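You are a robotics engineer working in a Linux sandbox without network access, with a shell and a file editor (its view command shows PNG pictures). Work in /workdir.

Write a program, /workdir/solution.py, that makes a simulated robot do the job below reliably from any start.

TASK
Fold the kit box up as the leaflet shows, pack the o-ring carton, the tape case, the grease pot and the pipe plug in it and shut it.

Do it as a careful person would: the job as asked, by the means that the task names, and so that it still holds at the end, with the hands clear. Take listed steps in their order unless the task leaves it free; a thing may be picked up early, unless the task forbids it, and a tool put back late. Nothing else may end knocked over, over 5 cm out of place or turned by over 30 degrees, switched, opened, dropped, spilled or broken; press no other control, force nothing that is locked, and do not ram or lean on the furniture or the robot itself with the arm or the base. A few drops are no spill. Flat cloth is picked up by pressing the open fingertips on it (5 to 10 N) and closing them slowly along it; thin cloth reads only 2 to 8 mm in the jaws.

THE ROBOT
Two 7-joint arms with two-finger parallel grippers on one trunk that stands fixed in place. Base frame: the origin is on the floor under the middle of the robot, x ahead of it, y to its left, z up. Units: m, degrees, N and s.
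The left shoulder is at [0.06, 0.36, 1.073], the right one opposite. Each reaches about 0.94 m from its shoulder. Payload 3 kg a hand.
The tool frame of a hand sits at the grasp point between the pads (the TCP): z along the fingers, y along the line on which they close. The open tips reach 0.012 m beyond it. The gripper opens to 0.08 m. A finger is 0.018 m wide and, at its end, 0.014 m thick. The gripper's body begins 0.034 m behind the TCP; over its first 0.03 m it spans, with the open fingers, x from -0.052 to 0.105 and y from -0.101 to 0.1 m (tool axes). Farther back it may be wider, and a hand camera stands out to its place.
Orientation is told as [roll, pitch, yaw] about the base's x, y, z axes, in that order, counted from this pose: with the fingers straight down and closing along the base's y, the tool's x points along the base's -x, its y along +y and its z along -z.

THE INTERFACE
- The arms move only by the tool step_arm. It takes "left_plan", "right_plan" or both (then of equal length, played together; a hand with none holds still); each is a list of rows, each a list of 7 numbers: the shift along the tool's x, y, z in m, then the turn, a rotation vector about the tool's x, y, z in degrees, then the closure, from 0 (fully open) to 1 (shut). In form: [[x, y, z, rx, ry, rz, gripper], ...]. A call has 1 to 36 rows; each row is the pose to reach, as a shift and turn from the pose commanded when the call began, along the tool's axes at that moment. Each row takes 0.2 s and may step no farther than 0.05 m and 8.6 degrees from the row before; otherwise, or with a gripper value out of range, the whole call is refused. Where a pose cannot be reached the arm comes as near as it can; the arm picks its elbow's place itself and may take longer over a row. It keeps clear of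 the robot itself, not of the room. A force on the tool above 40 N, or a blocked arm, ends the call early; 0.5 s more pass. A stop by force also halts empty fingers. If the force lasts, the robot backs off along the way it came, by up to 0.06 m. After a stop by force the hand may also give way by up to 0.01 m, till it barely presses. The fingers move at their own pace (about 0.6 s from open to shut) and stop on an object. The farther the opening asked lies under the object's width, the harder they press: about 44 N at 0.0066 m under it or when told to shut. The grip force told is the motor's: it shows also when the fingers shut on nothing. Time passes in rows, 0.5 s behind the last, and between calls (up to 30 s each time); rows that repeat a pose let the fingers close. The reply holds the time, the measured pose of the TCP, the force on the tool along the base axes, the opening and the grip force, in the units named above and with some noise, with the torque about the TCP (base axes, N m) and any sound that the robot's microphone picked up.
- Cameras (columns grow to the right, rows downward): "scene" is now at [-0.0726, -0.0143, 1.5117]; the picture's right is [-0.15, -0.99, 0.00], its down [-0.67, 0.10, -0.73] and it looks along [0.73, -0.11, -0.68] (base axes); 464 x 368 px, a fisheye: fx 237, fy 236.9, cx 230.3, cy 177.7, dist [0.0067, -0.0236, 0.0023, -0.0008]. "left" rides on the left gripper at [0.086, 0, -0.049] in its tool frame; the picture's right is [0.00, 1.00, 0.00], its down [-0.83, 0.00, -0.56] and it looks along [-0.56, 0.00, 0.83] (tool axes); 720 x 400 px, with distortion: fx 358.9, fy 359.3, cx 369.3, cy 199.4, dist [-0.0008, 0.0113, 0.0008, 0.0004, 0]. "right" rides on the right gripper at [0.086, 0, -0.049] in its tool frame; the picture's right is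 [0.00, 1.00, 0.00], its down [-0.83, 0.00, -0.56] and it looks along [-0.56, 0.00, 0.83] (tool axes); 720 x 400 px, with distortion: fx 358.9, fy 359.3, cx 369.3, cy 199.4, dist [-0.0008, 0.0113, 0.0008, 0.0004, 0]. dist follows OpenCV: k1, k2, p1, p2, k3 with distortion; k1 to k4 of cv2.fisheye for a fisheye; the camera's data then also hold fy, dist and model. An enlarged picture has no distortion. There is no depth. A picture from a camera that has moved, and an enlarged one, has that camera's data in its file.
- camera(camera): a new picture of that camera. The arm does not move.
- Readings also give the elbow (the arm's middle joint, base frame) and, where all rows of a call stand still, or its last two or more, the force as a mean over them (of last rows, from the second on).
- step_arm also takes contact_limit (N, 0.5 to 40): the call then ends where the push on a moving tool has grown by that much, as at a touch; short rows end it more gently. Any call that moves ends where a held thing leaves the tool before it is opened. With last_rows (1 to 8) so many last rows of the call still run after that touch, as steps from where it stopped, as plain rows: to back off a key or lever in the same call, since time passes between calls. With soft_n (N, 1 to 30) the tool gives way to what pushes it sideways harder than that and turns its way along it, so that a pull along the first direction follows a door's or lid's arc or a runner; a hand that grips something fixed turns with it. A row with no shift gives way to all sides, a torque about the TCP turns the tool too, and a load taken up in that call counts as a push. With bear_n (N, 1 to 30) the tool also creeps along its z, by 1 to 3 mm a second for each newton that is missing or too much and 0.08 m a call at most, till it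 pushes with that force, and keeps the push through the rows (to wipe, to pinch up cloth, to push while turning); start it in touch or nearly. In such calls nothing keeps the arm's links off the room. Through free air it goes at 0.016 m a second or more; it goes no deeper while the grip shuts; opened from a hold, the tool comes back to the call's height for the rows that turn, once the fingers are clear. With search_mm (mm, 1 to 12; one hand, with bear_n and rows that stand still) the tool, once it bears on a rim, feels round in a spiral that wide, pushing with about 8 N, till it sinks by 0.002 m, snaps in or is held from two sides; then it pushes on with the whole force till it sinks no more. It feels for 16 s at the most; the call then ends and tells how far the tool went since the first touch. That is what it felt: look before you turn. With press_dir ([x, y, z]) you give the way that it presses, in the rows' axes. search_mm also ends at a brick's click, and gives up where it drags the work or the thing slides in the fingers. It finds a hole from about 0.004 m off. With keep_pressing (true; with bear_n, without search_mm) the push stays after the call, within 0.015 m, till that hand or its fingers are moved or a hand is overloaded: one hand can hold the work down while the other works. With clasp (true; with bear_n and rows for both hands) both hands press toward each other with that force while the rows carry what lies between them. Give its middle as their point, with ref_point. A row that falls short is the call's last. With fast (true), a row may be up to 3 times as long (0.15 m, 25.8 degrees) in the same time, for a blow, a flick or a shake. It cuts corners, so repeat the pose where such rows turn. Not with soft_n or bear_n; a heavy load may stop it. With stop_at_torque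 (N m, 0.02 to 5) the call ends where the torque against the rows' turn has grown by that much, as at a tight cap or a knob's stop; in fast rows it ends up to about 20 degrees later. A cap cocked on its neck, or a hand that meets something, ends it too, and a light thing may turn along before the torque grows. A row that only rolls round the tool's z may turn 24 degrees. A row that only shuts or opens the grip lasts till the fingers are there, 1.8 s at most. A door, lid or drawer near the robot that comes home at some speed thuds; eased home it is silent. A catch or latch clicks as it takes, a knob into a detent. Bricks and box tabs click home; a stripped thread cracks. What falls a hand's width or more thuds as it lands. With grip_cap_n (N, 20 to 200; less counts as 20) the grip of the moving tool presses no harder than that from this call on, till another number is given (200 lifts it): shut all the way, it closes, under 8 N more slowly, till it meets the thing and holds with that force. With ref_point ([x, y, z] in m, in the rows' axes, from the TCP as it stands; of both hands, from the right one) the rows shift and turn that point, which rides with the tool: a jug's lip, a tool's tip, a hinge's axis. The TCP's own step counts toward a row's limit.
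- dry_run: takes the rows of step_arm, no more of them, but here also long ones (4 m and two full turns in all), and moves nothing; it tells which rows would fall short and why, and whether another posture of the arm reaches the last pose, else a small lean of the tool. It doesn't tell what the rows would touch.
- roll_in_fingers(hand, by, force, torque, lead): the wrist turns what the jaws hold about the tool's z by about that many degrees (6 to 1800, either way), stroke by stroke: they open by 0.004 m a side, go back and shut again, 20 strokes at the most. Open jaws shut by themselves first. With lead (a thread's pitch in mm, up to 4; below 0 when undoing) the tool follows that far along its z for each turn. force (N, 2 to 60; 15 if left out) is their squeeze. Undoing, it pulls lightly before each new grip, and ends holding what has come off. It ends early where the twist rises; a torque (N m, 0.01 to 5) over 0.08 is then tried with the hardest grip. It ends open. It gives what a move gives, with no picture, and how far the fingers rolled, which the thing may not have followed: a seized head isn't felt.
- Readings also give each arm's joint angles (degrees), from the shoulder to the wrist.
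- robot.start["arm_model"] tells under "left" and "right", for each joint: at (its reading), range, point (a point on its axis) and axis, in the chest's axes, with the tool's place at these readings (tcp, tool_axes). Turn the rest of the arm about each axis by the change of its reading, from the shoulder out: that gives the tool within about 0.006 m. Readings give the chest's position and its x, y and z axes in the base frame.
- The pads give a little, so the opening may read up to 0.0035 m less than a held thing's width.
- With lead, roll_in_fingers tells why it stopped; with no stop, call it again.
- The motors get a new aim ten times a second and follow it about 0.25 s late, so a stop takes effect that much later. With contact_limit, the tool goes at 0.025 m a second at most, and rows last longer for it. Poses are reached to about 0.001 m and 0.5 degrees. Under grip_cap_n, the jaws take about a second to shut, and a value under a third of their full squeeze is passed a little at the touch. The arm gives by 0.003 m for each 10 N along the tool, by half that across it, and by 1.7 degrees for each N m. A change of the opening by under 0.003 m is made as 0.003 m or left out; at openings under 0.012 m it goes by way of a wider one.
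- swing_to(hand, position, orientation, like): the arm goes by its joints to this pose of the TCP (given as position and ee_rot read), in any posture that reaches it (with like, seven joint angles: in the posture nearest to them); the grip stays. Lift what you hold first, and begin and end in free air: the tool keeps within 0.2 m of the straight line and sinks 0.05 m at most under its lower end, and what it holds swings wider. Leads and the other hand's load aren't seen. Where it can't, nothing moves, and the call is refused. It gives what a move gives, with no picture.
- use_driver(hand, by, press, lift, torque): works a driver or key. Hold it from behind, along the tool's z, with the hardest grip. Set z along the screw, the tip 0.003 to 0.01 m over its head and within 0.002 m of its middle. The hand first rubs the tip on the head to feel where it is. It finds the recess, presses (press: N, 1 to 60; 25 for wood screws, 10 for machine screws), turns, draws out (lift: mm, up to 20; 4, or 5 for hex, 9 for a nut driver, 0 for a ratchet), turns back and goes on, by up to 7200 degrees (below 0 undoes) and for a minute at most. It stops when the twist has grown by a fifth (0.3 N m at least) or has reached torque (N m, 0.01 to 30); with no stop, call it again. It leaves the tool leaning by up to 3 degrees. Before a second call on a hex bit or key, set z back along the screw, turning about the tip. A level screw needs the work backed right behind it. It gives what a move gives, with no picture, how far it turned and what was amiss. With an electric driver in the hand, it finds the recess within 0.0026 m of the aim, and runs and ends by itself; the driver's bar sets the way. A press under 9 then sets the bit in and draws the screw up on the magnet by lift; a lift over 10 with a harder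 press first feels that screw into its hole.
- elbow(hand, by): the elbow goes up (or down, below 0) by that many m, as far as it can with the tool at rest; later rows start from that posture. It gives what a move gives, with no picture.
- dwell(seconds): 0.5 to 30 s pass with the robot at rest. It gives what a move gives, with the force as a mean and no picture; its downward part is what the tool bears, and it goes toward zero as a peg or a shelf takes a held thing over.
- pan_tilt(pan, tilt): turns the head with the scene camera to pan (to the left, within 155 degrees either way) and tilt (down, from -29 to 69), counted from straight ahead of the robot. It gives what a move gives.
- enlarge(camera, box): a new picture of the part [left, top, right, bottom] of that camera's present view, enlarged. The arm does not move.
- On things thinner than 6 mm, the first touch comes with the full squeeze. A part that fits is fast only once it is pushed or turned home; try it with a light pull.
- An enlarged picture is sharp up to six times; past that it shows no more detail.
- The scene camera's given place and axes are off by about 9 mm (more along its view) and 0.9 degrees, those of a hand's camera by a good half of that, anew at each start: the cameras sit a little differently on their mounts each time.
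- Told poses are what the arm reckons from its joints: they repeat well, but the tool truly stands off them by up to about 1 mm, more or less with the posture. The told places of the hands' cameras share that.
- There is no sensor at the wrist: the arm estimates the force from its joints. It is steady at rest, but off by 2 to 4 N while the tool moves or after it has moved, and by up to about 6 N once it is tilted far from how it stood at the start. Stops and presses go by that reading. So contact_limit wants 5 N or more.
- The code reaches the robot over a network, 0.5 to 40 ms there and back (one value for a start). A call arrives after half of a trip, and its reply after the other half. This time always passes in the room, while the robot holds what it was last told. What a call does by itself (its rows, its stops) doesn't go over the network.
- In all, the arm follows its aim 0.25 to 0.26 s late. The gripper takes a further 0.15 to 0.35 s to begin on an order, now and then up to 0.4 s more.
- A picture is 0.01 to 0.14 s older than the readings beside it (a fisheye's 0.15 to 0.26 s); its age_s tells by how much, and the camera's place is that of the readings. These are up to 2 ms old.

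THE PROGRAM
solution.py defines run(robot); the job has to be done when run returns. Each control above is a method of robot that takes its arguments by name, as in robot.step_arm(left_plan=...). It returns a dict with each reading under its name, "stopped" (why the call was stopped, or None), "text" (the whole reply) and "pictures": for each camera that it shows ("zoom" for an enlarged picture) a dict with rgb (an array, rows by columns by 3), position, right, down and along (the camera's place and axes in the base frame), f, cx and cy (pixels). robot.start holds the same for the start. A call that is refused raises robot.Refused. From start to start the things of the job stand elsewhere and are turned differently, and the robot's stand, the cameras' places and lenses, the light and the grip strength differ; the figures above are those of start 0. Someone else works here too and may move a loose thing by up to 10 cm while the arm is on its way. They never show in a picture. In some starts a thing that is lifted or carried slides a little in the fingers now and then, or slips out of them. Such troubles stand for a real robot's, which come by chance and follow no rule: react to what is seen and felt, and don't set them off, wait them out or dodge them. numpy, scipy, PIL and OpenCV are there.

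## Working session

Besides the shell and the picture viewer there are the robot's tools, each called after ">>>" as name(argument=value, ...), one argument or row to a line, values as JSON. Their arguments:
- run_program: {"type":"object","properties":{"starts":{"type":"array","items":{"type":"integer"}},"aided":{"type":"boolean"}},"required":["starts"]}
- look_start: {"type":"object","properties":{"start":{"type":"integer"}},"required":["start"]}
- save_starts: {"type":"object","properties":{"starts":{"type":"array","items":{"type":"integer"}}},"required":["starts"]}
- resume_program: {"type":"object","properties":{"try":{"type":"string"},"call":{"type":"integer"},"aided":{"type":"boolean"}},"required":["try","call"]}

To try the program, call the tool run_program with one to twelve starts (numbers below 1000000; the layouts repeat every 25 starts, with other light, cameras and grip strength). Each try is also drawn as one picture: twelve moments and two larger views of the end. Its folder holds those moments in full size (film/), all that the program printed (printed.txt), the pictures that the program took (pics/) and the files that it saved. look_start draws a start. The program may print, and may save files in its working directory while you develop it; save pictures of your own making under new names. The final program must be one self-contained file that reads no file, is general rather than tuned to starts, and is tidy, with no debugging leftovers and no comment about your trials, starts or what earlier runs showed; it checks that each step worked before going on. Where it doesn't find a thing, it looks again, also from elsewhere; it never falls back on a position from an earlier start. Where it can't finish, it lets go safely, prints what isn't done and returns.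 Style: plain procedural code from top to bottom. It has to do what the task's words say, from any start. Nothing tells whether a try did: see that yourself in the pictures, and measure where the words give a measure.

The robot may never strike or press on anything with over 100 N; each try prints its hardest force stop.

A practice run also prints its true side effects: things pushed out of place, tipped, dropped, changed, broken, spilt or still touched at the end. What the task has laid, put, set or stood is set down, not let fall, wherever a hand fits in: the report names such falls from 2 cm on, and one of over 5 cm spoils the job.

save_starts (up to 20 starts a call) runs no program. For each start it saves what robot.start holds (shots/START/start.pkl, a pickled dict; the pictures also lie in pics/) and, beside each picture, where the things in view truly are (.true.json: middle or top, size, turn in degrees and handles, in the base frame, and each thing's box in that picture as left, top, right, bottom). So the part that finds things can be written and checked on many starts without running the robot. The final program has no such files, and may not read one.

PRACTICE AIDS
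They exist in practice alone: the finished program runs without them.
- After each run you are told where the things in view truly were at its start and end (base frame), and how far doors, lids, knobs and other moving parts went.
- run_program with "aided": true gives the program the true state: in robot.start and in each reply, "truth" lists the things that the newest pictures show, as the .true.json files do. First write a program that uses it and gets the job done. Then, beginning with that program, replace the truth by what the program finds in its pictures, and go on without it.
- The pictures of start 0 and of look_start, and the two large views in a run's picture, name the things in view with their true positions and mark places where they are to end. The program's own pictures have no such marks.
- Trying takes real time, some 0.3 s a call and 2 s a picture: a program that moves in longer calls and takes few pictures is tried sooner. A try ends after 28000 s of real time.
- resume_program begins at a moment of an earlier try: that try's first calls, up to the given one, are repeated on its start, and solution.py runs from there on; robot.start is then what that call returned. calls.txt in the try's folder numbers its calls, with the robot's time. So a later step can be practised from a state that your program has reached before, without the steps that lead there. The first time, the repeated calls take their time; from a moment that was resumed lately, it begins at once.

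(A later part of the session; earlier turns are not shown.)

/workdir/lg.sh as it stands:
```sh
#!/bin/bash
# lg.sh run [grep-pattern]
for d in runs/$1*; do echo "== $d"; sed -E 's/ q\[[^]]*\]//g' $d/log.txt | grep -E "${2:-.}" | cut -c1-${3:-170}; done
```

>>> run_program(
  starts=[436,437,438,439,440,441,442,443,444,445,446,447],
  aided=true,
)

```text
start 436: the program ran to its end; ended at 392 s after 171 calls; force stops 0; side effects: none; picture: runs/073_start436/film.png
truly, at the start (base frame, m): kit box middle [0.638, 0.001, 0.761], turned 72.0 degrees; o-ring carton middle [0.907, -0.255, 0.775], turned -132.0 degrees; kit box inside top [0.637, 0.002, 0.763], turned 72.0 degrees; tape case middle [0.842, -0.322, 0.774], turned -132.0 degrees; grease pot middle [0.845, -0.198, 0.775], turned -132.0 degrees; pipe plug middle [0.782, -0.267, 0.775], turned -117.0 degrees; kit box right back ear middle [0.577, 0.137, 0.761], turned to -0.0 degrees (shut 90.0, open 0.0); kit box back wall middle [0.542, 0.032, 0.761], turned to 0.0 degrees (shut 90.0, open 0.0); kit box right lid wing middle [0.48, 0.158, 0.761], turned to 0.0 degrees (shut 90.0, open 0.0); kit box right side middle [0.673, 0.106, 0.761], turned to -0.0 degrees (shut 90.0, open 0.0); kit box lid middle [0.452, 0.062, 0.761], turned to -0.0 degrees (shut 90.0, open 0.0); outlet union nut middle [0.746, 0.172, 0.791], turned 21.0 degrees; outlet tailpiece middle [0.753, 0.154, 0.791], turned -159.0 degrees; clear check valve middle [0.724, 0.229, 0.791], turned 21.0 degrees; kit box left back ear middle [0.509, -0.073, 0.761], turned to 0.0 degrees (shut 90.0, open 0.0); inlet union nut middle [0.702, 0.286, 0.791], turned -159.0 degrees
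truly, at the end (base frame, m): kit box middle [0.619, -0.068, 0.761], turned 44.0 degrees; kit box wall top middle [0.67, -0.12, 0.81], turned to 88.3 degrees (shut 90.0, open 0.0); kit box front wall middle [0.673, -0.123, 0.786], turned to 89.4 degrees (shut 90.0, open 0.0); kit box lid flap middle [0.664, -0.114, 0.793], turned to 87.8 degrees (shut 90.0, open 0.0); kit box lid middle [0.614, -0.063, 0.811], turned to 91.6 degrees (shut 90.0, open 0.0); kit box back wall middle [0.564, -0.012, 0.786], turned to 87.3 degrees (shut 90.0, open 0.0); kit box left lid wing middle [0.559, -0.121, 0.793], turned to 96.0 degrees (shut 90.0, open 0.0); kit box right lid wing middle [0.674, -0.009, 0.793], turned to 93.8 degrees (shut 90.0, open 0.0); kit box left side middle [0.557, -0.129, 0.786], turned to 90.1 degrees (shut 90.0, open 0.0); kit box right side middle [0.681, -0.007, 0.786], turned to 89.5 degrees (shut 90.0, open 0.0); green goods tray middle [0.845, -0.26, 0.766], turned -132.0 degrees; blue parts tray middle [0.948, -0.077, 0.77], turned -43.0 degrees; outlet tailpiece middle [0.753, 0.154, 0.791], turned -159.0 degrees; outlet union nut middle [0.746, 0.172, 0.791], turned 21.0 degrees; clear check valve middle [0.724, 0.229, 0.791], turned 21.0 degrees; inlet union nut middle [0.702, 0.286, 0.791], turned -159.0 degrees
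truly, parts that move: kit box right back ear turns from 90 (shut) to 0 (open) degrees: -0 at the start, -28.9 to 89.4 on the way, 89.4 at the end; kit box back wall turns from 90 (shut) to 0 (open) degrees: 0 at the start, -0.3 to 90.5 on the way, 87.3 at the end; kit box right lid wing turns from 90 (shut) to 0 (open) degrees: 0 at the start, 0 to 164.2 on the way, 93.8 at the end; kit box right side turns from 90 (shut) to 0 (open) degrees: -0 at the start, -0 to 143.8 on the way, 89.5 at the end; kit box lid turns from 90 (shut) to 0 (open) degrees: -0 at the start, -0 to 92.1 on the way, 91.6 at the end; kit box left back ear turns from 90 (shut) to 0 (open) degrees: 0 at the start, -31.3 to 90.1 on the way, 89.4 at the end; kit box front wall turns from 90 (shut) to 0 (open) degrees: 0 at the start, 0 to 90.4 on the way, 89.4 at the end; kit box wall top turns from 90 (shut) to 0 (open) degrees: 0 at the start, 0 to 97.7 on the way, 88.3 at the end
The box is folded, packed and shut.

start 437: the program ran to its end; ended at 387 s after 167 calls; force stops 0; side effects: none; picture: runs/073_start437/film.png
truly, at the start (base frame, m): kit box middle [0.611, -0.109, 0.761], turned 44.0 degrees; o-ring carton middle [0.817, -0.318, 0.775], turned -49.0 degrees; kit box inside top [0.61, -0.107, 0.763], turned 44.0 degrees; tape case middle [0.877, -0.389, 0.774], turned -49.0 degrees; grease pot middle [0.754, -0.373, 0.775], turned -49.0 degrees; pipe plug middle [0.815, -0.443, 0.775], turned -34.0 degrees; kit box lid middle [0.475, 0.033, 0.761], turned to -0.0 degrees (shut 90.0, open 0.0); kit box back wall middle [0.541, -0.036, 0.761], turned to 0.0 degrees (shut 90.0, open 0.0); kit box left lid wing middle [0.401, -0.035, 0.761],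 turned to 0.0 degrees (shut 90.0, open 0.0); kit box left back ear middle [0.462, -0.113, 0.761], turned to -0.0 degrees (shut 90.0, open 0.0); kit box right lid wing middle [0.545, 0.105, 0.761], turned to 0.0 degrees (shut 90.0, open 0.0); kit box lid flap middle [0.412, 0.098, 0.761], turned to 0.0 degrees (shut 90.0, open 0.0); kit box right back ear middle [0.621, 0.04, 0.761], turned to -0.0 degrees (shut 90.0, open 0.0); kit box left side middle [0.532, -0.185, 0.761], turned to -0.0 degrees (shut 90.0, open 0.0); outlet union nut middle [0.711, 0.066, 0.791], turned 21.0 degrees; clear check valve middle [0.689, 0.123, 0.791], turned 21.0 degrees
truly, at the end (base frame, m): kit box middle [0.582, -0.174, 0.761], turned 45.0 degrees; kit box wall top middle [0.634, -0.226, 0.81], turned to 89.7 degrees (shut 90.0, open 0.0); kit box front wall middle [0.636, -0.228, 0.786], turned to 89.4 degrees (shut 90.0, open 0.0); kit box lid flap middle [0.628, -0.22, 0.79], turned to 87.1 degrees (shut 90.0, open 0.0); kit box lid middle [0.577, -0.169, 0.81], turned to 92.5 degrees (shut 90.0, open 0.0); kit box back wall middle [0.527, -0.118, 0.786], turned to 87.4 degrees (shut 90.0, open 0.0); kit box left lid wing middle [0.522, -0.227, 0.791], turned to 95.7 degrees (shut 90.0, open 0.0); kit box right lid wing middle [0.636, -0.114, 0.791], turned to 95.9 degrees (shut 90.0, open 0.0); kit box left side middle [0.52, -0.234, 0.786], turned to 90.1 degrees (shut 90.0, open 0.0); kit box right side middle [0.643, -0.113, 0.786], turned to 89.5 degrees (shut 90.0, open 0.0); green goods tray middle [0.815, -0.379, 0.766], turned -49.0 degrees; blue parts tray middle [0.912, -0.183, 0.77], turned -43.0 degrees; outlet tailpiece middle [0.717, 0.048, 0.791], turned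 -159.0 degrees; outlet union nut middle [0.711, 0.066, 0.791], turned 21.0 degrees; clear check valve middle [0.689, 0.123, 0.791], turned 21.0 degrees; inlet union nut middle [0.667, 0.18, 0.791], turned -159.0 degrees
truly, parts that move: kit box lid turns from 90 (shut) to 0 (open) degrees: -0 at the start, -0.1 to 92.5 on the way, 92.5 at the end; kit box back wall turns from 90 (shut) to 0 (open) degrees: 0 at the start, -0.8 to 90.5 on the way, 87.4 at the end; kit box left lid wing turns from 90 (shut) to 0 (open) degrees: 0 at the start, 0 to 165 on the way, 95.7 at the end; kit box left back ear turns from 90 (shut) to 0 (open) degrees: -0 at the start, -33.9 to 90.1 on the way, 89.4 at the end; kit box right lid wing turns from 90 (shut) to 0 (open) degrees: 0 at the start, 0 to 165 on the way, 95.9 at the end; kit box lid flap turns from 90 (shut) to 0 (open) degrees: 0 at the start, 0 to 102.8 on the way, 87.1 at the end; kit box right back ear turns from 90 (shut) to 0 (open) degrees: -0 at the start, -28.7 to 89.4 on the way, 89.4 at the end; kit box left side turns from 90 (shut) to 0 (open) degrees: -0 at the start, -0 to 149.3 on the way, 90.1 at the end
The box is folded, packed and shut.

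start 438: the program ran to its end; ended at 395 s after 168 calls; force stops 0; side effects: none; picture: runs/073_start438/film.png
truly, at the start (base frame, m): kit box middle [0.643, -0.031, 0.761], turned 42.0 degrees; o-ring carton middle [0.851, -0.254, 0.775], turned -57.0 degrees; kit box inside top [0.642, -0.03, 0.763], turned 42.0 degrees; tape case middle [0.901, -0.332, 0.774], turned -57.0 degrees; grease pot middle [0.781, -0.3, 0.775], turned -57.0 degrees; pipe plug middle [0.832, -0.378, 0.775], turned -42.0 degrees; kit box left lid wing middle [0.435, 0.049, 0.761], turned to 0.0 degrees (shut 90.0, open 0.0); kit box lid middle [0.511, 0.114, 0.761], turned to -0.0 degrees (shut 90.0, open 0.0); kit box left back ear middle [0.494, -0.031, 0.761], turned to -0.0 degrees (shut 90.0, open 0.0); kit box lid flap middle [0.45, 0.181, 0.761], turned to 0.0 degrees (shut 90.0, open 0.0); kit box back wall middle [0.575, 0.043, 0.761], turned to 0.0 degrees (shut 90.0, open 0.0); kit box right lid wing middle [0.583, 0.184, 0.761], turned to 0.0 degrees (shut 90.0, open 0.0); kit box left side middle [0.562, -0.106, 0.761], turned to -0.0 degrees (shut 90.0, open 0.0); kit box left front ear middle [0.631, -0.181, 0.761], turned to 0.0 degrees (shut 90.0, open 0.0); kit box right back ear middle [0.657, 0.118, 0.761], turned to -0.0 degrees (shut 90.0, open 0.0); clear check valve middle [0.724, 0.158, 0.791], turned 21.0 degrees
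truly, at the end (base frame, m): kit box middle [0.624, -0.135, 0.761], turned 46.0 degrees; kit box wall top middle [0.676, -0.186, 0.81], turned to 88.8 degrees (shut 90.0, open 0.0); kit box front wall middle [0.679, -0.189, 0.786], turned to 89.4 degrees (shut 90.0, open 0.0); kit box lid flap middle [0.67, -0.18, 0.791], turned to 87.4 degrees (shut 90.0, open 0.0); kit box lid middle [0.618, -0.13, 0.81], turned to 92.1 degrees (shut 90.0, open 0.0); kit box back wall middle [0.568, -0.081, 0.786], turned to 87.3 degrees (shut 90.0, open 0.0); kit box left lid wing middle [0.565, -0.19, 0.792], turned to 95.0 degrees (shut 90.0, open 0.0); kit box right lid wing middle [0.677, -0.074, 0.792], turned to 94.3 degrees (shut 90.0, open 0.0); kit box left side middle [0.563, -0.197, 0.786], turned to 89.8 degrees (shut 90.0, open 0.0); kit box right side middle [0.684, -0.073, 0.786], turned to 89.6 degrees (shut 90.0, open 0.0); green goods tray middle [0.841, -0.314, 0.766], turned -57.0 degrees; blue parts tray middle [0.948, -0.148, 0.77], turned -43.0 degrees; outlet tailpiece middle [0.753, 0.084, 0.791], turned -159.0 degrees; outlet union nut middle [0.746, 0.101, 0.791], turned 21.0 degrees; clear check valve middle [0.724, 0.158, 0.791], turned 21.0 degrees; inlet union nut middle [0.702, 0.215, 0.791], turned -159.0 degrees
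truly, parts that move: kit box left lid wing turns from 90 (shut) to 0 (open) degrees: 0 at the start, 0 to 164.1 on the way, 95 at the end; kit box lid turns from 90 (shut) to 0 (open) degrees: -0 at the start, -0.1 to 92.1 on the way, 92.1 at the end; kit box left back ear turns from 90 (shut) to 0 (open) degrees: -0 at the start, -31.4 to 90.1 on the way, 89.4 at the end; kit box lid flap turns from 90 (shut) to 0 (open) degrees: 0 at the start, 0 to 95.7 on the way, 87.4 at the end; kit box back wall turns from 90 (shut) to 0 (open) degrees: 0 at the start, -0.7 to 90.6 on the way, 87.3 at the end; kit box right lid wing turns from 90 (shut) to 0 (open) degrees: 0 at the start, 0 to 165 on the way, 94.3 at the end; kit box left side turns from 90 (shut) to 0 (open) degrees: -0 at the start, -0 to 148.6 on the way, 89.8 at the end; kit box left front ear turns from 90 (shut) to 0 (open) degrees: 0 at the start, -31.4 to 89.6 on the way, 89.6 at the end
The box is folded, packed and shut.

start 439: the program ran to its end; ended at 394 s after 167 calls; force stops 0; side effects: none; picture: runs/073_start439/film.png
truly, at the start (base frame, m): kit box middle [0.666, -0.031, 0.761], turned 74.0 degrees; o-ring carton middle [0.869, -0.231, 0.775], turned -45.0 degrees; kit box inside top [0.664, -0.03, 0.763], turned 74.0 degrees; tape case middle [0.933, -0.298, 0.774], turned -45.0 degrees; grease pot middle [0.81, -0.29, 0.775], turned -45.0 degrees; pipe plug middle [0.875, -0.356, 0.775], turned -30.0 degrees; kit box lid middle [0.477, 0.023, 0.761], turned to -0.0 degrees (shut 90.0, open 0.0); kit box right lid wing middle [0.502, 0.121, 0.761], turned to 0.0 degrees (shut 90.0, open 0.0); kit box lid flap middle [0.39, 0.048, 0.761], turned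 to 0.0 degrees (shut 90.0, open 0.0); kit box back wall middle [0.569, -0.003, 0.761], turned to 0.0 degrees (shut 90.0, open 0.0); kit box right back ear middle [0.6, 0.103, 0.761], turned to -0.0 degrees (shut 90.0, open 0.0); kit box left lid wing middle [0.447, -0.072, 0.761], turned to 0.0 degrees (shut 90.0, open 0.0); kit box left back ear middle [0.539, -0.109, 0.761], turned to 0.0 degrees (shut 90.0, open 0.0); kit box right side middle [0.696, 0.075, 0.761], turned to -0.0 degrees (shut 90.0, open 0.0); outlet union nut middle [0.746, 0.171, 0.791], turned 21.0 degrees; outlet tailpiece middle [0.753, 0.154, 0.791], turned -159.0 degrees
truly, at the end (base frame, m): kit box middle [0.616, -0.065, 0.761], turned 46.0 degrees; kit box wall top middle [0.669, -0.116, 0.81], turned to 89.2 degrees (shut 90.0, open 0.0); kit box front wall middle [0.671, -0.118, 0.786], turned to 89.4 degrees (shut 90.0, open 0.0); kit box lid flap middle [0.663, -0.11, 0.793], turned to 87.9 degrees (shut 90.0, open 0.0); kit box lid middle [0.611, -0.06, 0.811], turned to 91.6 degrees (shut 90.0, open 0.0); kit box back wall middle [0.56, -0.011, 0.786], turned to 87.3 degrees (shut 90.0, open 0.0); kit box left lid wing middle [0.558, -0.119, 0.793], turned to 96.5 degrees (shut 90.0, open 0.0); kit box right lid wing middle [0.67, -0.004, 0.793], turned to 94.2 degrees (shut 90.0, open 0.0); kit box left side middle [0.556, -0.127, 0.786], turned to 90.0 degrees (shut 90.0, open 0.0); kit box right side middle [0.677, -0.003, 0.786], turned to 89.5 degrees (shut 90.0, open 0.0); green goods tray middle [0.871, -0.292, 0.766], turned -45.0 degrees; blue parts tray middle [0.948, -0.078, 0.77], turned -43.0 degrees; outlet tailpiece middle [0.753, 0.154, 0.791], turned -159.0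 degrees; outlet union nut middle [0.746, 0.171, 0.791], turned 21.0 degrees; clear check valve middle [0.724, 0.228, 0.791], turned 21.0 degrees; inlet union nut middle [0.702, 0.286, 0.791], turned -159.0 degrees
truly, parts that move: kit box lid turns from 90 (shut) to 0 (open) degrees: -0 at the start, -0 to 92.1 on the way, 91.6 at the end; kit box right lid wing turns from 90 (shut) to 0 (open) degrees: 0 at the start, 0 to 165 on the way, 94.2 at the end; kit box lid flap turns from 90 (shut) to 0 (open) degrees: 0 at the start, 0 to 97 on the way, 87.9 at the end; kit box back wall turns from 90 (shut) to 0 (open) degrees: 0 at the start, -0.3 to 90.5 on the way, 87.3 at the end; kit box right back ear turns from 90 (shut) to 0 (open) degrees: -0 at the start, -29 to 89.4 on the way, 89.4 at the end; kit box left lid wing turns from 90 (shut) to 0 (open) degrees: 0 at the start, 0 to 165.7 on the way, 96.5 at the end; kit box left back ear turns from 90 (shut) to 0 (open) degrees: 0 at the start, -33.6 to 90.1 on the way, 89.4 at the end; kit box right side turns from 90 (shut) to 0 (open) degrees: -0 at the start, -0 to 143.9 on the way, 89.5 at the end
The box is folded, packed and shut.

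start 440: the program ran to its end; ended at 397 s after 168 calls; force stops 1, the hardest at 40 N; side effects: none; picture: runs/073_start440/film.png
truly, at the start (base frame, m): kit box middle [0.621, -0.054, 0.761], turned 53.0 degrees; o-ring carton middle [0.851, -0.284, 0.775], turned -46.0 degrees; kit box inside top [0.62, -0.053, 0.763], turned 53.0 degrees; tape case middle [0.915, -0.352, 0.774], turned -46.0 degrees; grease pot middle [0.791, -0.343, 0.775], turned -46.0 degrees; pipe plug middle [0.856, -0.41, 0.775], turned -31.0 degrees; kit box right side middle [0.687, 0.035, 0.761], turned to -0.0 degrees (shut 90.0, open 0.0); outlet tailpiece middle [0.753, 0.084, 0.791], turned -159.0 degrees; outlet union nut middle [0.746, 0.101, 0.791], turned 21.0 degrees; kit box right back ear middle [0.606, 0.095, 0.761], turned to -0.0 degrees (shut 90.0, open 0.0); kit box back wall middle [0.54, 0.006, 0.761], turned to 0.0 degrees (shut 90.0, open 0.0); clear check valve middle [0.724, 0.158, 0.791], turned 21.0 degrees; kit box front wall middle [0.702, -0.114, 0.761], turned to 0.0 degrees (shut 90.0, open 0.0); kit box right front ear middle [0.769, -0.026, 0.761], turned to 0.0 degrees (shut 90.0, open 0.0); kit box wall top middle [0.724, -0.13, 0.761], turned to 0.0 degrees (shut 90.0, open 0.0); kit box left side middle [0.555, -0.143, 0.761], turned to -0.0 degrees (shut 90.0, open 0.0)
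truly, at the end (base frame, m): kit box middle [0.621, -0.138, 0.761], turned 45.0 degrees; kit box wall top middle [0.673, -0.19, 0.81], turned to 89.1 degrees (shut 90.0, open 0.0); kit box lid flap middle [0.667, -0.184, 0.797], turned to 89.1 degrees (shut 90.0, open 0.0); kit box front wall middle [0.675, -0.192, 0.786], turned to 89.4 degrees (shut 90.0, open 0.0); kit box lid middle [0.615, -0.133, 0.813], turned to 90.0 degrees (shut 90.0, open 0.0); kit box back wall middle [0.565, -0.083, 0.786], turned to 87.2 degrees (shut 90.0, open 0.0); kit box left lid wing middle [0.562, -0.192, 0.795], turned to 97.1 degrees (shut 90.0, open 0.0); kit box right lid wing middle [0.675, -0.079, 0.795], turned to 95.9 degrees (shut 90.0, open 0.0); kit box left side middle [0.56, -0.199, 0.786], turned to 90.2 degrees (shut 90.0, open 0.0); kit box right side middle [0.682, -0.077, 0.786], turned to 89.5 degrees (shut 90.0, open 0.0); green goods tray middle [0.853, -0.346, 0.766], turned -46.0 degrees; blue parts tray middle [0.948, -0.148, 0.77], turned -43.0 degrees; outlet tailpiece middle [0.753, 0.084, 0.791], turned -159.0 degrees; outlet union nut middle [0.746, 0.101, 0.791], turned 21.0 degrees; clear check valve middle [0.724, 0.158, 0.791], turned 21.0 degrees; inlet union nut middle [0.702, 0.215, 0.791], turned -159.0 degrees
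truly, parts that move: kit box right side turns from 90 (shut) to 0 (open) degrees: -0 at the start, -0 to 143.8 on the way, 89.5 at the end; kit box right back ear turns from 90 (shut) to 0 (open) degrees: -0 at the start, -29.1 to 89.4 on the way, 89.4 at the end; kit box back wall turns from 90 (shut) to 0 (open) degrees: 0 at the start, -0.7 to 90.5 on the way, 87.2 at the end; kit box front wall turns from 90 (shut) to 0 (open) degrees: 0 at the start, 0 to 90.5 on the way, 89.4 at the end; kit box right front ear turns from 90 (shut) to 0 (open) degrees: 0 at the start, -31.3 to 90 on the way, 89.6 at the end; kit box wall top turns from 90 (shut) to 0 (open) degrees: 0 at the start, 0 to 97.8 on the way, 89.1 at the end; kit box left side turns from 90 (shut) to 0 (open) degrees: -0 at the start, -0 to 149.1 on the way, 90.2 at the end; kit box lid turns from 90 (shut) to 0 (open) degrees: -0 at the start, -0 to 92.1 on the way, 90 at the end
The box is folded, packed and shut.

start 441: the program ran to its end; ended at 389 s after 167 calls; force stops 0; side effects: none; picture: runs/073_start441/film.png
truly, at the start (base frame, m): kit box middle [0.643, 0.01, 0.761], turned 68.0 degrees; o-ring carton middle [0.848, -0.205, 0.775], turned -43.0 degrees; kit box inside top [0.642, 0.011, 0.763], turned 68.0 degrees; tape case middle [0.915, -0.27, 0.774], turned -43.0 degrees; grease pot middle [0.791, -0.266, 0.775], turned -43.0 degrees; pipe plug middle [0.858, -0.33, 0.775], turned -28.0 degrees; kit box left lid wing middle [0.421, -0.007, 0.761], turned to 0.0 degrees (shut 90.0, open 0.0); kit box lid middle [0.462, 0.085, 0.761], turned to -0.0 degrees (shut 90.0, open 0.0); kit box lid flap middle [0.378, 0.12, 0.761], turned to -0.0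 degrees (shut 90.0, open 0.0); kit box back wall middle [0.55, 0.048, 0.761], turned to 0.0 degrees (shut 90.0, open 0.0); kit box left back ear middle [0.508, -0.054, 0.761], turned to -0.0 degrees (shut 90.0, open 0.0); kit box right lid wing middle [0.497, 0.179, 0.761], turned to 0.0 degrees (shut 90.0, open 0.0); kit box right back ear middle [0.593, 0.15, 0.761], turned to -0.0 degrees (shut 90.0, open 0.0); kit box left side middle [0.601, -0.092, 0.761], turned to -0.0 degrees (shut 90.0, open 0.0); kit box right side middle [0.685, 0.112, 0.761], turned to -0.0 degrees (shut 90.0, open 0.0); kit box left front ear middle [0.696, -0.131, 0.761], turned to 0.0 degrees (shut 90.0, open 0.0)
truly, at the end (base frame, m): kit box middle [0.621, -0.065, 0.761], turned 46.0 degrees; kit box wall top middle [0.675, -0.116, 0.81], turned to 88.9 degrees (shut 90.0, open 0.0); kit box front wall middle [0.677, -0.118, 0.786], turned to 89.4 degrees (shut 90.0, open 0.0); kit box lid flap middle [0.669, -0.11, 0.79], turned to 86.9 degrees (shut 90.0, open 0.0); kit box lid middle [0.616, -0.06, 0.809], turned to 92.7 degrees (shut 90.0, open 0.0); kit box back wall middle [0.565, -0.011, 0.786], turned to 87.4 degrees (shut 90.0, open 0.0); kit box left lid wing middle [0.563, -0.12, 0.791], turned to 96.6 degrees (shut 90.0, open 0.0); kit box right lid wing middle [0.673, -0.004, 0.791], turned to 96.3 degrees (shut 90.0, open 0.0); kit box left side middle [0.562, -0.128, 0.786], turned to 89.8 degrees (shut 90.0, open 0.0); kit box right side middle [0.681, -0.002, 0.786], turned to 89.6 degrees (shut 90.0, open 0.0); green goods tray middle [0.852, -0.267, 0.766], turned -43.0 degrees; blue parts tray middle [0.948, -0.077, 0.77], turned -43.0 degrees; outlet tailpiece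 middle [0.753, 0.154, 0.791], turned -159.0 degrees; outlet union nut middle [0.746, 0.172, 0.791], turned 21.0 degrees; clear check valve middle [0.724, 0.229, 0.791], turned 21.0 degrees; inlet union nut middle [0.702, 0.286, 0.791], turned -159.0 degrees
truly, parts that move: kit box left lid wing turns from 90 (shut) to 0 (open) degrees: 0 at the start, 0 to 166.4 on the way, 96.6 at the end; kit box lid turns from 90 (shut) to 0 (open) degrees: -0 at the start, -0 to 92.7 on the way, 92.7 at the end; kit box lid flap turns from 90 (shut) to 0 (open) degrees: -0 at the start, -0 to 97.5 on the way, 86.9 at the end; kit box back wall turns from 90 (shut) to 0 (open) degrees: 0 at the start, -0.3 to 90.6 on the way, 87.4 at the end; kit box left back ear turns from 90 (shut) to 0 (open) degrees: -0 at the start, -35.4 to 90.1 on the way, 89.4 at the end; kit box right lid wing turns from 90 (shut) to 0 (open) degrees: 0 at the start, 0 to 165.3 on the way, 96.3 at the end; kit box right back ear turns from 90 (shut) to 0 (open) degrees: -0 at the start, -28.7 to 89.4 on the way, 89.4 at the end; kit box left side turns from 90 (shut) to 0 (open) degrees: -0 at the start, -0 to 149.7 on the way, 89.8 at the end
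The box is folded, packed and shut.

start 442: the program ran to its end; ended at 394 s after 167 calls; force stops 0; side effects: none; picture: runs/073_start442/film.png
truly, at the start (base frame, m): kit box middle [0.648, 0.025, 0.761], turned 58.0 degrees; o-ring carton middle [0.849, -0.308, 0.775], turned 139.0 degrees; kit box inside top [0.647, 0.026, 0.763], turned 58.0 degrees; tape case middle [0.78, -0.246, 0.774], turned 139.0 degrees; grease pot middle [0.904, -0.244, 0.775], turned 139.0 degrees; pipe plug middle [0.834, -0.184, 0.775], turned 154.0 degrees; kit box right back ear middle [0.622, 0.172, 0.761], turned to -0.0 degrees (shut 90.0, open 0.0); clear check valve middle [0.724, 0.229, 0.791], turned 21.0 degrees; outlet union nut middle [0.746, 0.172, 0.791], turned 21.0 degrees; outlet tailpiece middle [0.753, 0.154, 0.791], turned -159.0 degrees; kit box back wall middle [0.563, 0.078, 0.761], turned to 0.0 degrees (shut 90.0, open 0.0); kit box right side middle [0.707, 0.119, 0.761], turned to -0.0 degrees (shut 90.0, open 0.0); kit box right lid wing middle [0.533, 0.216, 0.761], turned to 0.0 degrees (shut 90.0, open 0.0); inlet union nut middle [0.702, 0.286, 0.791], turned -159.0 degrees; inlet tailpiece middle [0.695, 0.303, 0.791], turned 21.0 degrees; kit box lid middle [0.482, 0.129, 0.761], turned to -0.0 degrees (shut 90.0, open 0.0)
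truly, at the end (base frame, m): kit box middle [0.622, -0.062, 0.761], turned 45.0 degrees; kit box wall top middle [0.674, -0.114, 0.81], turned to 88.8 degrees (shut 90.0, open 0.0); kit box front wall middle [0.677, -0.116, 0.786], turned to 89.4 degrees (shut 90.0, open 0.0); kit box lid flap middle [0.668, -0.108, 0.792], turned to 87.8 degrees (shut 90.0, open 0.0); kit box back wall middle [0.567, -0.008, 0.786], turned to 87.3 degrees (shut 90.0, open 0.0); kit box lid middle [0.617, -0.057, 0.811], turned to 91.7 degrees (shut 90.0, open 0.0); kit box left lid wing middle [0.563, -0.116, 0.793], turned to 96.6 degrees (shut 90.0, open 0.0); kit box right lid wing middle [0.676, -0.002, 0.792], turned to 94.0 degrees (shut 90.0, open 0.0); kit box left side middle [0.561, -0.124, 0.786], turned to 89.9 degrees (shut 90.0, open 0.0); kit box right side middle [0.683, -0.001, 0.786], turned to 89.6 degrees (shut 90.0, open 0.0); green goods tray middle [0.843, -0.247, 0.766], turned 139.0 degrees; blue parts tray middle [0.948, -0.077, 0.77], turned -43.0 degrees; outlet tailpiece middle [0.753, 0.154, 0.791], turned -159.0 degrees; outlet union nut middle [0.746, 0.172, 0.791], turned 21.0 degrees; clear check valve middle [0.724, 0.229, 0.791], turned 21.0 degrees; inlet union nut middle [0.702, 0.286, 0.791], turned -159.0 degrees
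truly, parts that move: kit box right back ear turns from 90 (shut) to 0 (open) degrees: -0 at the start, -29.3 to 89.4 on the way, 89.4 at the end; kit box back wall turns from 90 (shut) to 0 (open) degrees: 0 at the start, -0.4 to 90.5 on the way, 87.3 at the end; kit box right side turns from 90 (shut) to 0 (open) degrees: -0 at the start, -0 to 143.9 on the way, 89.6 at the end; kit box right lid wing turns from 90 (shut) to 0 (open) degrees: 0 at the start, 0 to 164.7 on the way, 94 at the end; kit box lid turns from 90 (shut) to 0 (open) degrees: -0 at the start, -0 to 92.1 on the way, 91.7 at the end; kit box front wall turns from 90 (shut) to 0 (open) degrees: 0 at the start, 0 to 89.9 on the way, 89.4 at the end; kit box wall top turns from 90 (shut) to 0 (open) degrees: 0 at the start, 0 to 97.5 on the way, 88.8 at the end; kit box inner wall turns from 90 (shut) to 0 (open) degrees: 0 at the start, 0 to 109 on the way, 90.4 at the end
The box is folded, packed and shut.

start 443: the program ran to its end; ended at 391 s after 163 calls; force stops 0; side effects: none; picture: runs/073_start443/film.png
truly, at the start (base frame, m): kit box middle [0.628, -0.022, 0.761], turned 37.0 degrees; o-ring carton middle [0.866, -0.221, 0.775], turned -35.0 degrees; kit box inside top [0.627, -0.021, 0.763], turned 37.0 degrees; tape case middle [0.941, -0.277, 0.774], turned -35.0 degrees; grease pot middle [0.818, -0.29, 0.775], turned -35.0 degrees; pipe plug middle [0.894, -0.343, 0.775], turned -20.0 degrees; kit box left lid wing middle [0.429, 0.078, 0.761], turned to 0.0 degrees (shut 90.0, open 0.0); kit box left back ear middle [0.48, -0.007, 0.761], turned to -0.0 degrees (shut 90.0, open 0.0); kit box lid middle [0.511, 0.135, 0.761], turned to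 -0.0 degrees (shut 90.0, open 0.0); kit box back wall middle [0.568, 0.059, 0.761], turned to 0.0 degrees (shut 90.0, open 0.0); kit box left side middle [0.539, -0.088, 0.761], turned to -0.0 degrees (shut 90.0, open 0.0); kit box lid flap middle [0.457, 0.209, 0.761], turned to 0.0 degrees (shut 90.0, open 0.0); kit box right lid wing middle [0.59, 0.198, 0.761], turned to 0.0 degrees (shut 90.0, open 0.0); kit box right back ear middle [0.657, 0.124, 0.761], turned to -0.0 degrees (shut 90.0, open 0.0); kit box left front ear middle [0.6, -0.17, 0.761], turned to 0.0 degrees (shut 90.0, open 0.0); kit box right side middle [0.717, 0.044, 0.761], turned to -0.0 degrees (shut 90.0, open 0.0)
truly, at the end (base frame, m): kit box middle [0.616, -0.061, 0.761], turned 46.0 degrees; kit box wall top middle [0.67, -0.112, 0.81], turned to 88.6 degrees (shut 90.0, open 0.0); kit box front wall middle [0.672, -0.114, 0.786], turned to 89.4 degrees (shut 90.0, open 0.0); kit box lid flap middle [0.664, -0.106, 0.792], turned to 87.6 degrees (shut 90.0, open 0.0); kit box lid middle [0.611, -0.056, 0.81], turned to 91.9 degrees (shut 90.0, open 0.0); kit box back wall middle [0.56, -0.007, 0.786], turned to 87.3 degrees (shut 90.0, open 0.0); kit box left lid wing middle [0.558, -0.116, 0.792], turned to 95.9 degrees (shut 90.0, open 0.0); kit box left side middle [0.557, -0.123, 0.786], turned to 90.0 degrees (shut 90.0, open 0.0); kit box right lid wing middle [0.669, 0.0, 0.792], turned to 94.9 degrees (shut 90.0, open 0.0); kit box right side middle [0.676, 0.002, 0.786], turned to 89.5 degrees (shut 90.0, open 0.0); green goods tray middle [0.879, -0.281, 0.766], turned -35.0 degrees; blue parts tray middle [0.948, -0.077, 0.77], turned -43.0 degrees; outlet tailpiece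 middle [0.753, 0.154, 0.791], turned -159.0 degrees; outlet union nut middle [0.746, 0.172, 0.791], turned 21.0 degrees; clear check valve middle [0.724, 0.229, 0.791], turned 21.0 degrees; inlet union nut middle [0.702, 0.286, 0.791], turned -159.0 degrees
truly, parts that move: kit box left lid wing turns from 90 (shut) to 0 (open) degrees: 0 at the start, 0 to 164.7 on the way, 95.9 at the end; kit box left back ear turns from 90 (shut) to 0 (open) degrees: -0 at the start, -30.9 to 90.1 on the way, 89.4 at the end; kit box lid turns from 90 (shut) to 0 (open) degrees: -0 at the start, -0 to 92.1 on the way, 91.9 at the end; kit box back wall turns from 90 (shut) to 0 (open) degrees: 0 at the start, -0.3 to 90.5 on the way, 87.3 at the end; kit box left side turns from 90 (shut) to 0 (open) degrees: -0 at the start, -0 to 148.4 on the way, 90 at the end; kit box lid flap turns from 90 (shut) to 0 (open) degrees: 0 at the start, 0 to 97.3 on the way, 87.6 at the end; kit box right lid wing turns from 90 (shut) to 0 (open) degrees: 0 at the start, 0 to 164.7 on the way, 94.9 at the end; kit box right back ear turns from 90 (shut) to 0 (open) degrees: -0 at the start, -28.9 to 89.4 on the way, 89.4 at the end
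The box is folded, packed and shut.

start 444: the program ran to its end; ended at 399 s after 167 calls; force stops 0; side effects: none; picture: runs/073_start444/film.png
truly, at the start (base frame, m): kit box middle [0.618, 0.033, 0.761], turned 25.0 degrees; o-ring carton middle [0.875, -0.22, 0.775], turned -44.0 degrees; kit box inside top [0.617, 0.035, 0.763], turned 25.0 degrees; tape case middle [0.941, -0.286, 0.774], turned -44.0 degrees; grease pot middle [0.817, -0.28, 0.775], turned -44.0 degrees; pipe plug middle [0.884, -0.345, 0.775], turned -29.0 degrees; kit box left back ear middle [0.476, 0.078, 0.761], turned to -0.0 degrees (shut 90.0, open 0.0); kit box left side middle [0.517, -0.013, 0.761], turned to -0.0 degrees (shut 90.0, open 0.0); kit box back wall middle [0.576, 0.125, 0.761], turned to 0.0 degrees (shut 90.0, open 0.0); kit box left lid wing middle [0.444, 0.172, 0.761], turned to 0.0 degrees (shut 90.0, open 0.0); kit box lid middle [0.536, 0.212, 0.761], turned to -0.0 degrees (shut 90.0, open 0.0); kit box left front ear middle [0.56, -0.106, 0.761], turned to 0.0 degrees (shut 90.0, open 0.0); kit box front wall middle [0.66, -0.059, 0.761], turned to 0.0 degrees (shut 90.0, open 0.0); kit box right back ear middle [0.677, 0.17, 0.761], turned to -0.0 degrees (shut 90.0, open 0.0); kit box lid flap middle [0.498, 0.294, 0.761], turned to 0.0 degrees (shut 90.0, open 0.0); kit box right side middle [0.719, 0.079, 0.761], turned to -0.0 degrees (shut 90.0, open 0.0)
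truly, at the end (base frame, m): kit box middle [0.62, -0.066, 0.761], turned 45.0 degrees; kit box wall top middle [0.672, -0.118, 0.81], turned to 88.4 degrees (shut 90.0, open 0.0); kit box front wall middle [0.675, -0.12, 0.786], turned to 89.4 degrees (shut 90.0, open 0.0); kit box lid flap middle [0.666, -0.112, 0.787], turned to 86.1 degrees (shut 90.0, open 0.0); kit box back wall middle [0.565, -0.012, 0.786], turned to 87.5 degrees (shut 90.0, open 0.0); kit box lid middle [0.615, -0.061, 0.808], turned to 93.6 degrees (shut 90.0, open 0.0); kit box left lid wing middle [0.56, -0.121, 0.79], turned to 94.5 degrees (shut 90.0, open 0.0); kit box left side middle [0.559, -0.128, 0.786], turned to 89.9 degrees (shut 90.0, open 0.0); kit box right lid wing middle [0.673, -0.006, 0.79], turned to 95.7 degrees (shut 90.0, open 0.0); kit box right side middle [0.681, -0.005, 0.786], turned to 89.6 degrees (shut 90.0, open 0.0); green goods tray middle [0.879, -0.281, 0.766], turned -44.0 degrees; blue parts tray middle [0.948, -0.077, 0.77], turned -43.0 degrees; outlet tailpiece middle [0.753, 0.154, 0.791], turned -159.0 degrees; outlet union nut middle [0.746, 0.172, 0.791], turned 21.0 degrees; clear check valve middle [0.724, 0.229, 0.791], turned 21.0 degrees; inlet union nut middle [0.702, 0.286, 0.791], turned -159.0 degrees
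truly, parts that move: kit box left back ear turns from 90 (shut) to 0 (open) degrees: -0 at the start, -30.6 to 90.1 on the way, 89.4 at the end; kit box left side turns from 90 (shut) to 0 (open) degrees: -0 at the start, -0 to 148.4 on the way, 89.9 at the end; kit box back wall turns from 90 (shut) to 0 (open) degrees: 0 at the start, -0.5 to 90.5 on the way, 87.5 at the end; kit box left lid wing turns from 90 (shut) to 0 (open) degrees: 0 at the start, 0 to 162.2 on the way, 94.5 at the end; kit box lid turns from 90 (shut) to 0 (open) degrees: -0 at the start, -0.2 to 93.6 on the way, 93.6 at the end; kit box left front ear turns from 90 (shut) to 0 (open) degrees: 0 at the start, -30.6 to 90.1 on the way, 89.6 at the end; kit box front wall turns from 90 (shut) to 0 (open) degrees: 0 at the start, 0 to 90.5 on the way, 89.4 at the end; kit box right back ear turns from 90 (shut) to 0 (open) degrees: -0 at the start, -29 to 89.4 on the way, 89.4 at the end
The box is folded, packed and shut.

start 445: the program ran to its end; ended at 395 s after 168 calls; force stops 0; side effects: none; picture: runs/073_start445/film.png
truly, at the start (base frame, m): kit box middle [0.622, 0.048, 0.761], turned 62.0 degrees; o-ring carton middle [0.833, -0.199, 0.775], turned -55.0 degrees; kit box inside top [0.62, 0.049, 0.763], turned 62.0 degrees; tape case middle [0.885, -0.276, 0.774], turned -55.0 degrees; grease pot middle [0.765, -0.247, 0.775], turned -55.0 degrees; pipe plug middle [0.819, -0.323, 0.775], turned -40.0 degrees; clear check valve middle [0.724, 0.229, 0.791], turned 21.0 degrees; outlet union nut middle [0.746, 0.172, 0.791], turned 21.0 degrees; outlet tailpiece middle [0.753, 0.154, 0.791], turned -159.0 degrees; inlet union nut middle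 [0.702, 0.286, 0.791], turned -159.0 degrees; inlet tailpiece middle [0.695, 0.303, 0.791], turned 21.0 degrees; kit box right side middle [0.673, 0.146, 0.761], turned to -0.0 degrees (shut 90.0, open 0.0); kit box right back ear middle [0.584, 0.193, 0.761], turned to -0.0 degrees (shut 90.0, open 0.0); kit box right front ear middle [0.764, 0.099, 0.761], turned to 0.0 degrees (shut 90.0, open 0.0); kit box back wall middle [0.533, 0.095, 0.761], turned to 0.0 degrees (shut 90.0, open 0.0); box leaflet middle [0.845, 0.401, 0.893], turned -45.0 degrees
truly, at the end (base frame, m): kit box middle [0.617, -0.068, 0.761], turned 46.0 degrees; kit box wall top middle [0.67, -0.119, 0.81], turned to 88.7 degrees (shut 90.0, open 0.0); kit box front wall middle [0.672, -0.122, 0.786], turned to 89.4 degrees (shut 90.0, open 0.0); kit box lid flap middle [0.664, -0.114, 0.793], turned to 87.9 degrees (shut 90.0, open 0.0); kit box lid middle [0.612, -0.063, 0.811], turned to 91.6 degrees (shut 90.0, open 0.0); kit box back wall middle [0.562, -0.014, 0.786], turned to 87.3 degrees (shut 90.0, open 0.0); kit box left lid wing middle [0.559, -0.123, 0.793], turned to 95.9 degrees (shut 90.0, open 0.0); kit box right lid wing middle [0.671, -0.008, 0.793], turned to 94.0 degrees (shut 90.0, open 0.0); kit box left side middle [0.557, -0.13, 0.786], turned to 89.8 degrees (shut 90.0, open 0.0); kit box right side middle [0.678, -0.006, 0.786], turned to 89.5 degrees (shut 90.0, open 0.0); green goods tray middle [0.825, -0.26, 0.766], turned -55.0 degrees; blue parts tray middle [0.948, -0.077, 0.77], turned -43.0 degrees; outlet tailpiece middle [0.753, 0.154, 0.791], turned -159.0 degrees; outlet union nut middle [0.746, 0.172, 0.791], turned 21.0 degrees; clear check valve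 middle [0.724, 0.229, 0.791], turned 21.0 degrees; inlet union nut middle [0.702, 0.286, 0.791], turned -159.0 degrees
truly, parts that move: kit box right side turns from 90 (shut) to 0 (open) degrees: -0 at the start, -0 to 144.5 on the way, 89.5 at the end; kit box right back ear turns from 90 (shut) to 0 (open) degrees: -0 at the start, -29.2 to 89.4 on the way, 89.4 at the end; kit box right front ear turns from 90 (shut) to 0 (open) degrees: 0 at the start, -31.8 to 89.8 on the way, 89.6 at the end; kit box back wall turns from 90 (shut) to 0 (open) degrees: 0 at the start, -0.2 to 90.5 on the way, 87.3 at the end; kit box front wall turns from 90 (shut) to 0 (open) degrees: 0 at the start, 0 to 90.4 on the way, 89.4 at the end; kit box lid turns from 90 (shut) to 0 (open) degrees: -0 at the start, -0 to 92.1 on the way, 91.6 at the end; kit box wall top turns from 90 (shut) to 0 (open) degrees: 0 at the start, 0 to 97.7 on the way, 88.7 at the end; kit box inner wall turns from 90 (shut) to 0 (open) degrees: 0 at the start, 0 to 108.4 on the way, 90.5 at the end
The box is folded, packed and shut.

start 446: the program ran to its end; ended at 468 s after 206 calls; force stops 0; side effects: none; picture: runs/073_start446/film.png
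truly, at the start (base frame, m): kit box middle [0.631, -0.063, 0.761], turned 33.0 degrees; o-ring carton middle [0.858, -0.274, 0.775], turned -39.0 degrees; kit box inside top [0.63, -0.062, 0.763], turned 33.0 degrees; tape case middle [0.929, -0.334, 0.774], turned -39.0 degrees; grease pot middle [0.805, -0.34, 0.775], turned -39.0 degrees; pipe plug middle [0.878, -0.398, 0.775], turned -24.0 degrees; kit box left lid wing middle [0.439, 0.05, 0.761], turned to 0.0 degrees (shut 90.0, open 0.0); kit box lid middle [0.525, 0.102, 0.761], turned to -0.0 degrees (shut 90.0, open 0.0); kit box left back ear middle [0.484, -0.039, 0.761], turned to -0.0 degrees (shut 90.0, open 0.0); kit box back wall middle [0.577, 0.021, 0.761], turned to 0.0 degrees (shut 90.0, open 0.0); kit box lid flap middle [0.475, 0.178, 0.761], turned to 0.0 degrees (shut 90.0, open 0.0); kit box right lid wing middle [0.607, 0.159, 0.761], turned to 0.0 degrees (shut 90.0, open 0.0); kit box left side middle [0.538, -0.123, 0.761], turned to -0.0 degrees (shut 90.0, open 0.0); kit box right back ear middle [0.67, 0.081, 0.761], turned to -0.0 degrees (shut 90.0, open 0.0); clear check valve middle [0.724, 0.158, 0.791], turned 21.0 degrees; outlet union nut middle [0.746, 0.101, 0.791], turned 21.0 degrees
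truly, at the end (base frame, m): kit box middle [0.622, -0.131, 0.761], turned 46.0 degrees; kit box wall top middle [0.675, -0.182, 0.81], turned to 89.1 degrees (shut 90.0, open 0.0); kit box front wall middle [0.677, -0.185, 0.786], turned to 89.4 degrees (shut 90.0, open 0.0); kit box lid flap middle [0.669, -0.176, 0.791], turned to 87.2 degrees (shut 90.0, open 0.0); kit box lid middle [0.617, -0.126, 0.81], turned to 92.4 degrees (shut 90.0, open 0.0); kit box back wall middle [0.566, -0.077, 0.786], turned to 87.4 degrees (shut 90.0, open 0.0); kit box left lid wing middle [0.563, -0.187, 0.792], turned to 94.7 degrees (shut 90.0, open 0.0); kit box right lid wing middle [0.675, -0.07, 0.792], turned to 93.8 degrees (shut 90.0, open 0.0); kit box left side middle [0.562, -0.194, 0.786], turned to 90.1 degrees (shut 90.0, open 0.0); kit box right side middle [0.682, -0.069, 0.786], turned to 89.5 degrees (shut 90.0, open 0.0); green goods tray middle [0.867, -0.335, 0.766], turned -39.0 degrees; blue parts tray middle [0.948, -0.148, 0.77], turned -43.0 degrees; outlet tailpiece middle [0.753, 0.084, 0.791], turned -159.0 degrees; outlet union nut middle [0.746, 0.101, 0.791], turned 21.0 degrees; clear check valve middle [0.724, 0.158, 0.791], turned 21.0 degrees; inlet union nut middle [0.702, 0.215, 0.791], turned -159.0 degrees
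truly, parts that move: kit box left lid wing turns from 90 (shut) to 0 (open) degrees: 0 at the start, 0 to 163.1 on the way, 94.7 at the end; kit box lid turns from 90 (shut) to 0 (open) degrees: -0 at the start, -0 to 92.4 on the way, 92.4 at the end; kit box left back ear turns from 90 (shut) to 0 (open) degrees: -0 at the start, -30.8 to 90.1 on the way, 89.4 at the end; kit box back wall turns from 90 (shut) to 0 (open) degrees: 0 at the start, -0.2 to 90.6 on the way, 87.4 at the end; kit box lid flap turns from 90 (shut) to 0 (open) degrees: 0 at the start, 0 to 100.8 on the way, 87.2 at the end; kit box right lid wing turns from 90 (shut) to 0 (open) degrees: 0 at the start, 0 to 164.2 on the way, 93.8 at the end; kit box left side turns from 90 (shut) to 0 (open) degrees: -0 at the start, -0 to 148.3 on the way, 90.1 at the end; kit box right back ear turns from 90 (shut) to 0 (open) degrees: -0 at the start, -28.7 to 89.4 on the way, 89.4 at the end
The box is folded, packed and shut.

start 447: the program ran to its end; ended at 382 s after 164 calls; force stops 0; side effects: none; picture: runs/073_start447/film.png
truly, at the start (base frame, m): kit box middle [0.541, -0.153, 0.761], turned 44.0 degrees; o-ring carton middle [0.706, -0.42, 0.775], turned 51.0 degrees; kit box inside top [0.54, -0.152, 0.763], turned 44.0 degrees; tape case middle [0.767, -0.35, 0.774], turned 51.0 degrees; grease pot middle [0.771, -0.474, 0.775], turned 51.0 degrees; pipe plug middle [0.83, -0.402, 0.775], turned 66.0 degrees; outlet union nut middle [0.675, 0.03, 0.791], turned 21.0 degrees; outlet tailpiece middle [0.682, 0.013, 0.791], turned -159.0 degrees; clear check valve middle [0.653, 0.087, 0.791], turned 21.0 degrees; kit box right back ear middle [0.551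, -0.004, 0.761], turned to -0.0 degrees (shut 90.0, open 0.0); kit box left front ear middle [0.533, -0.304, 0.761], turned to 0.0 degrees (shut 90.0, open 0.0); kit box right side middle [0.621, -0.076, 0.761], turned to -0.0 degrees (shut 90.0, open 0.0); kit box left side middle [0.462, -0.23, 0.761], turned to -0.0 degrees (shut 90.0, open 0.0); inlet union nut middle [0.631, 0.144, 0.791], turned -159.0 degrees; inlet tailpiece middle [0.625, 0.162, 0.791], turned 21.0 degrees; kit box right lid wing middle [0.475, 0.06, 0.761], turned to 0.0 degrees (shut 90.0, open 0.0)
truly, at the end (base frame, m): kit box middle [0.549, -0.21, 0.761], turned 45.0 degrees; kit box wall top middle [0.601, -0.261, 0.81], turned to 89.0 degrees (shut 90.0, open 0.0); kit box front wall middle [0.604, -0.264, 0.786], turned to 89.4 degrees (shut 90.0, open 0.0); kit box lid flap middle [0.595, -0.255, 0.79], turned to 86.9 degrees (shut 90.0, open 0.0); kit box lid middle [0.544, -0.205, 0.809], turned to 92.7 degrees (shut 90.0, open 0.0); kit box back wall middle [0.494, -0.155, 0.786], turned to 87.4 degrees (shut 90.0, open 0.0); kit box left lid wing middle [0.49, -0.264, 0.791], turned to 96.3 degrees (shut 90.0, open 0.0); kit box right lid wing middle [0.603, -0.15, 0.791], turned to 95.1 degrees (shut 90.0, open 0.0); kit box left side middle [0.488, -0.271, 0.786], turned to 90.1 degrees (shut 90.0, open 0.0); kit box right side middle [0.61, -0.148, 0.786], turned to 89.6 degrees (shut 90.0, open 0.0); green goods tray middle [0.767, -0.412, 0.766], turned 51.0 degrees; blue parts tray middle [0.877, -0.219, 0.77], turned -43.0 degrees; outlet tailpiece middle [0.682, 0.013, 0.791], turned -159.0 degrees; outlet union nut middle [0.675, 0.03, 0.791], turned 21.0 degrees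; clear check valve middle [0.653, 0.087, 0.791], turned 21.0 degrees; inlet union nut middle [0.631, 0.144, 0.791], turned -159.0 degrees
truly, parts that move: kit box right back ear turns from 90 (shut) to 0 (open) degrees: -0 at the start, -29 to 89.4 on the way, 89.4 at the end; kit box left front ear turns from 90 (shut) to 0 (open) degrees: 0 at the start, -34.5 to 89.8 on the way, 89.6 at the end; kit box right side turns from 90 (shut) to 0 (open) degrees: -0 at the start, -0 to 144.1 on the way, 89.6 at the end; kit box left side turns from 90 (shut) to 0 (open) degrees: -0 at the start, -0 to 149.5 on the way, 90.1 at the end; kit box right lid wing turns from 90 (shut) to 0 (open) degrees: 0 at the start, 0 to 164.3 on the way, 95.1 at the end; kit box lid turns from 90 (shut) to 0 (open) degrees: -0 at the start, -0 to 92.7 on the way, 92.7 at the end; kit box front wall turns from 90 (shut) to 0 (open) degrees: 0 at the start, 0 to 90.3 on the way, 89.4 at the end; kit box wall top turns from 90 (shut) to 0 (open) degrees: 0 at the start, 0 to 97.6 on the way, 89 at the end
The box is folded, packed and shut.
```

```bash
cd /workdir; ./lg.sh 073 "TROUBLE|STOP.*limit|REFUSED|Traceback|! [^h]|thud" 120
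```

```text
== runs/073_start436
== runs/073_start437
== runs/073_start438
== runs/073_start439
== runs/073_start440
   STOP stopped in row 10 (right hand): the force on the tool passed its limit at 40 N (the readings are from after the 
== runs/073_start441
== runs/073_start442
== runs/073_start443
== runs/073_start444
== runs/073_start445
== runs/073_start446
TROUBLE 40 the left side does not stand
TROUBLE 110 the flap did not come off the table
== runs/073_start447
```

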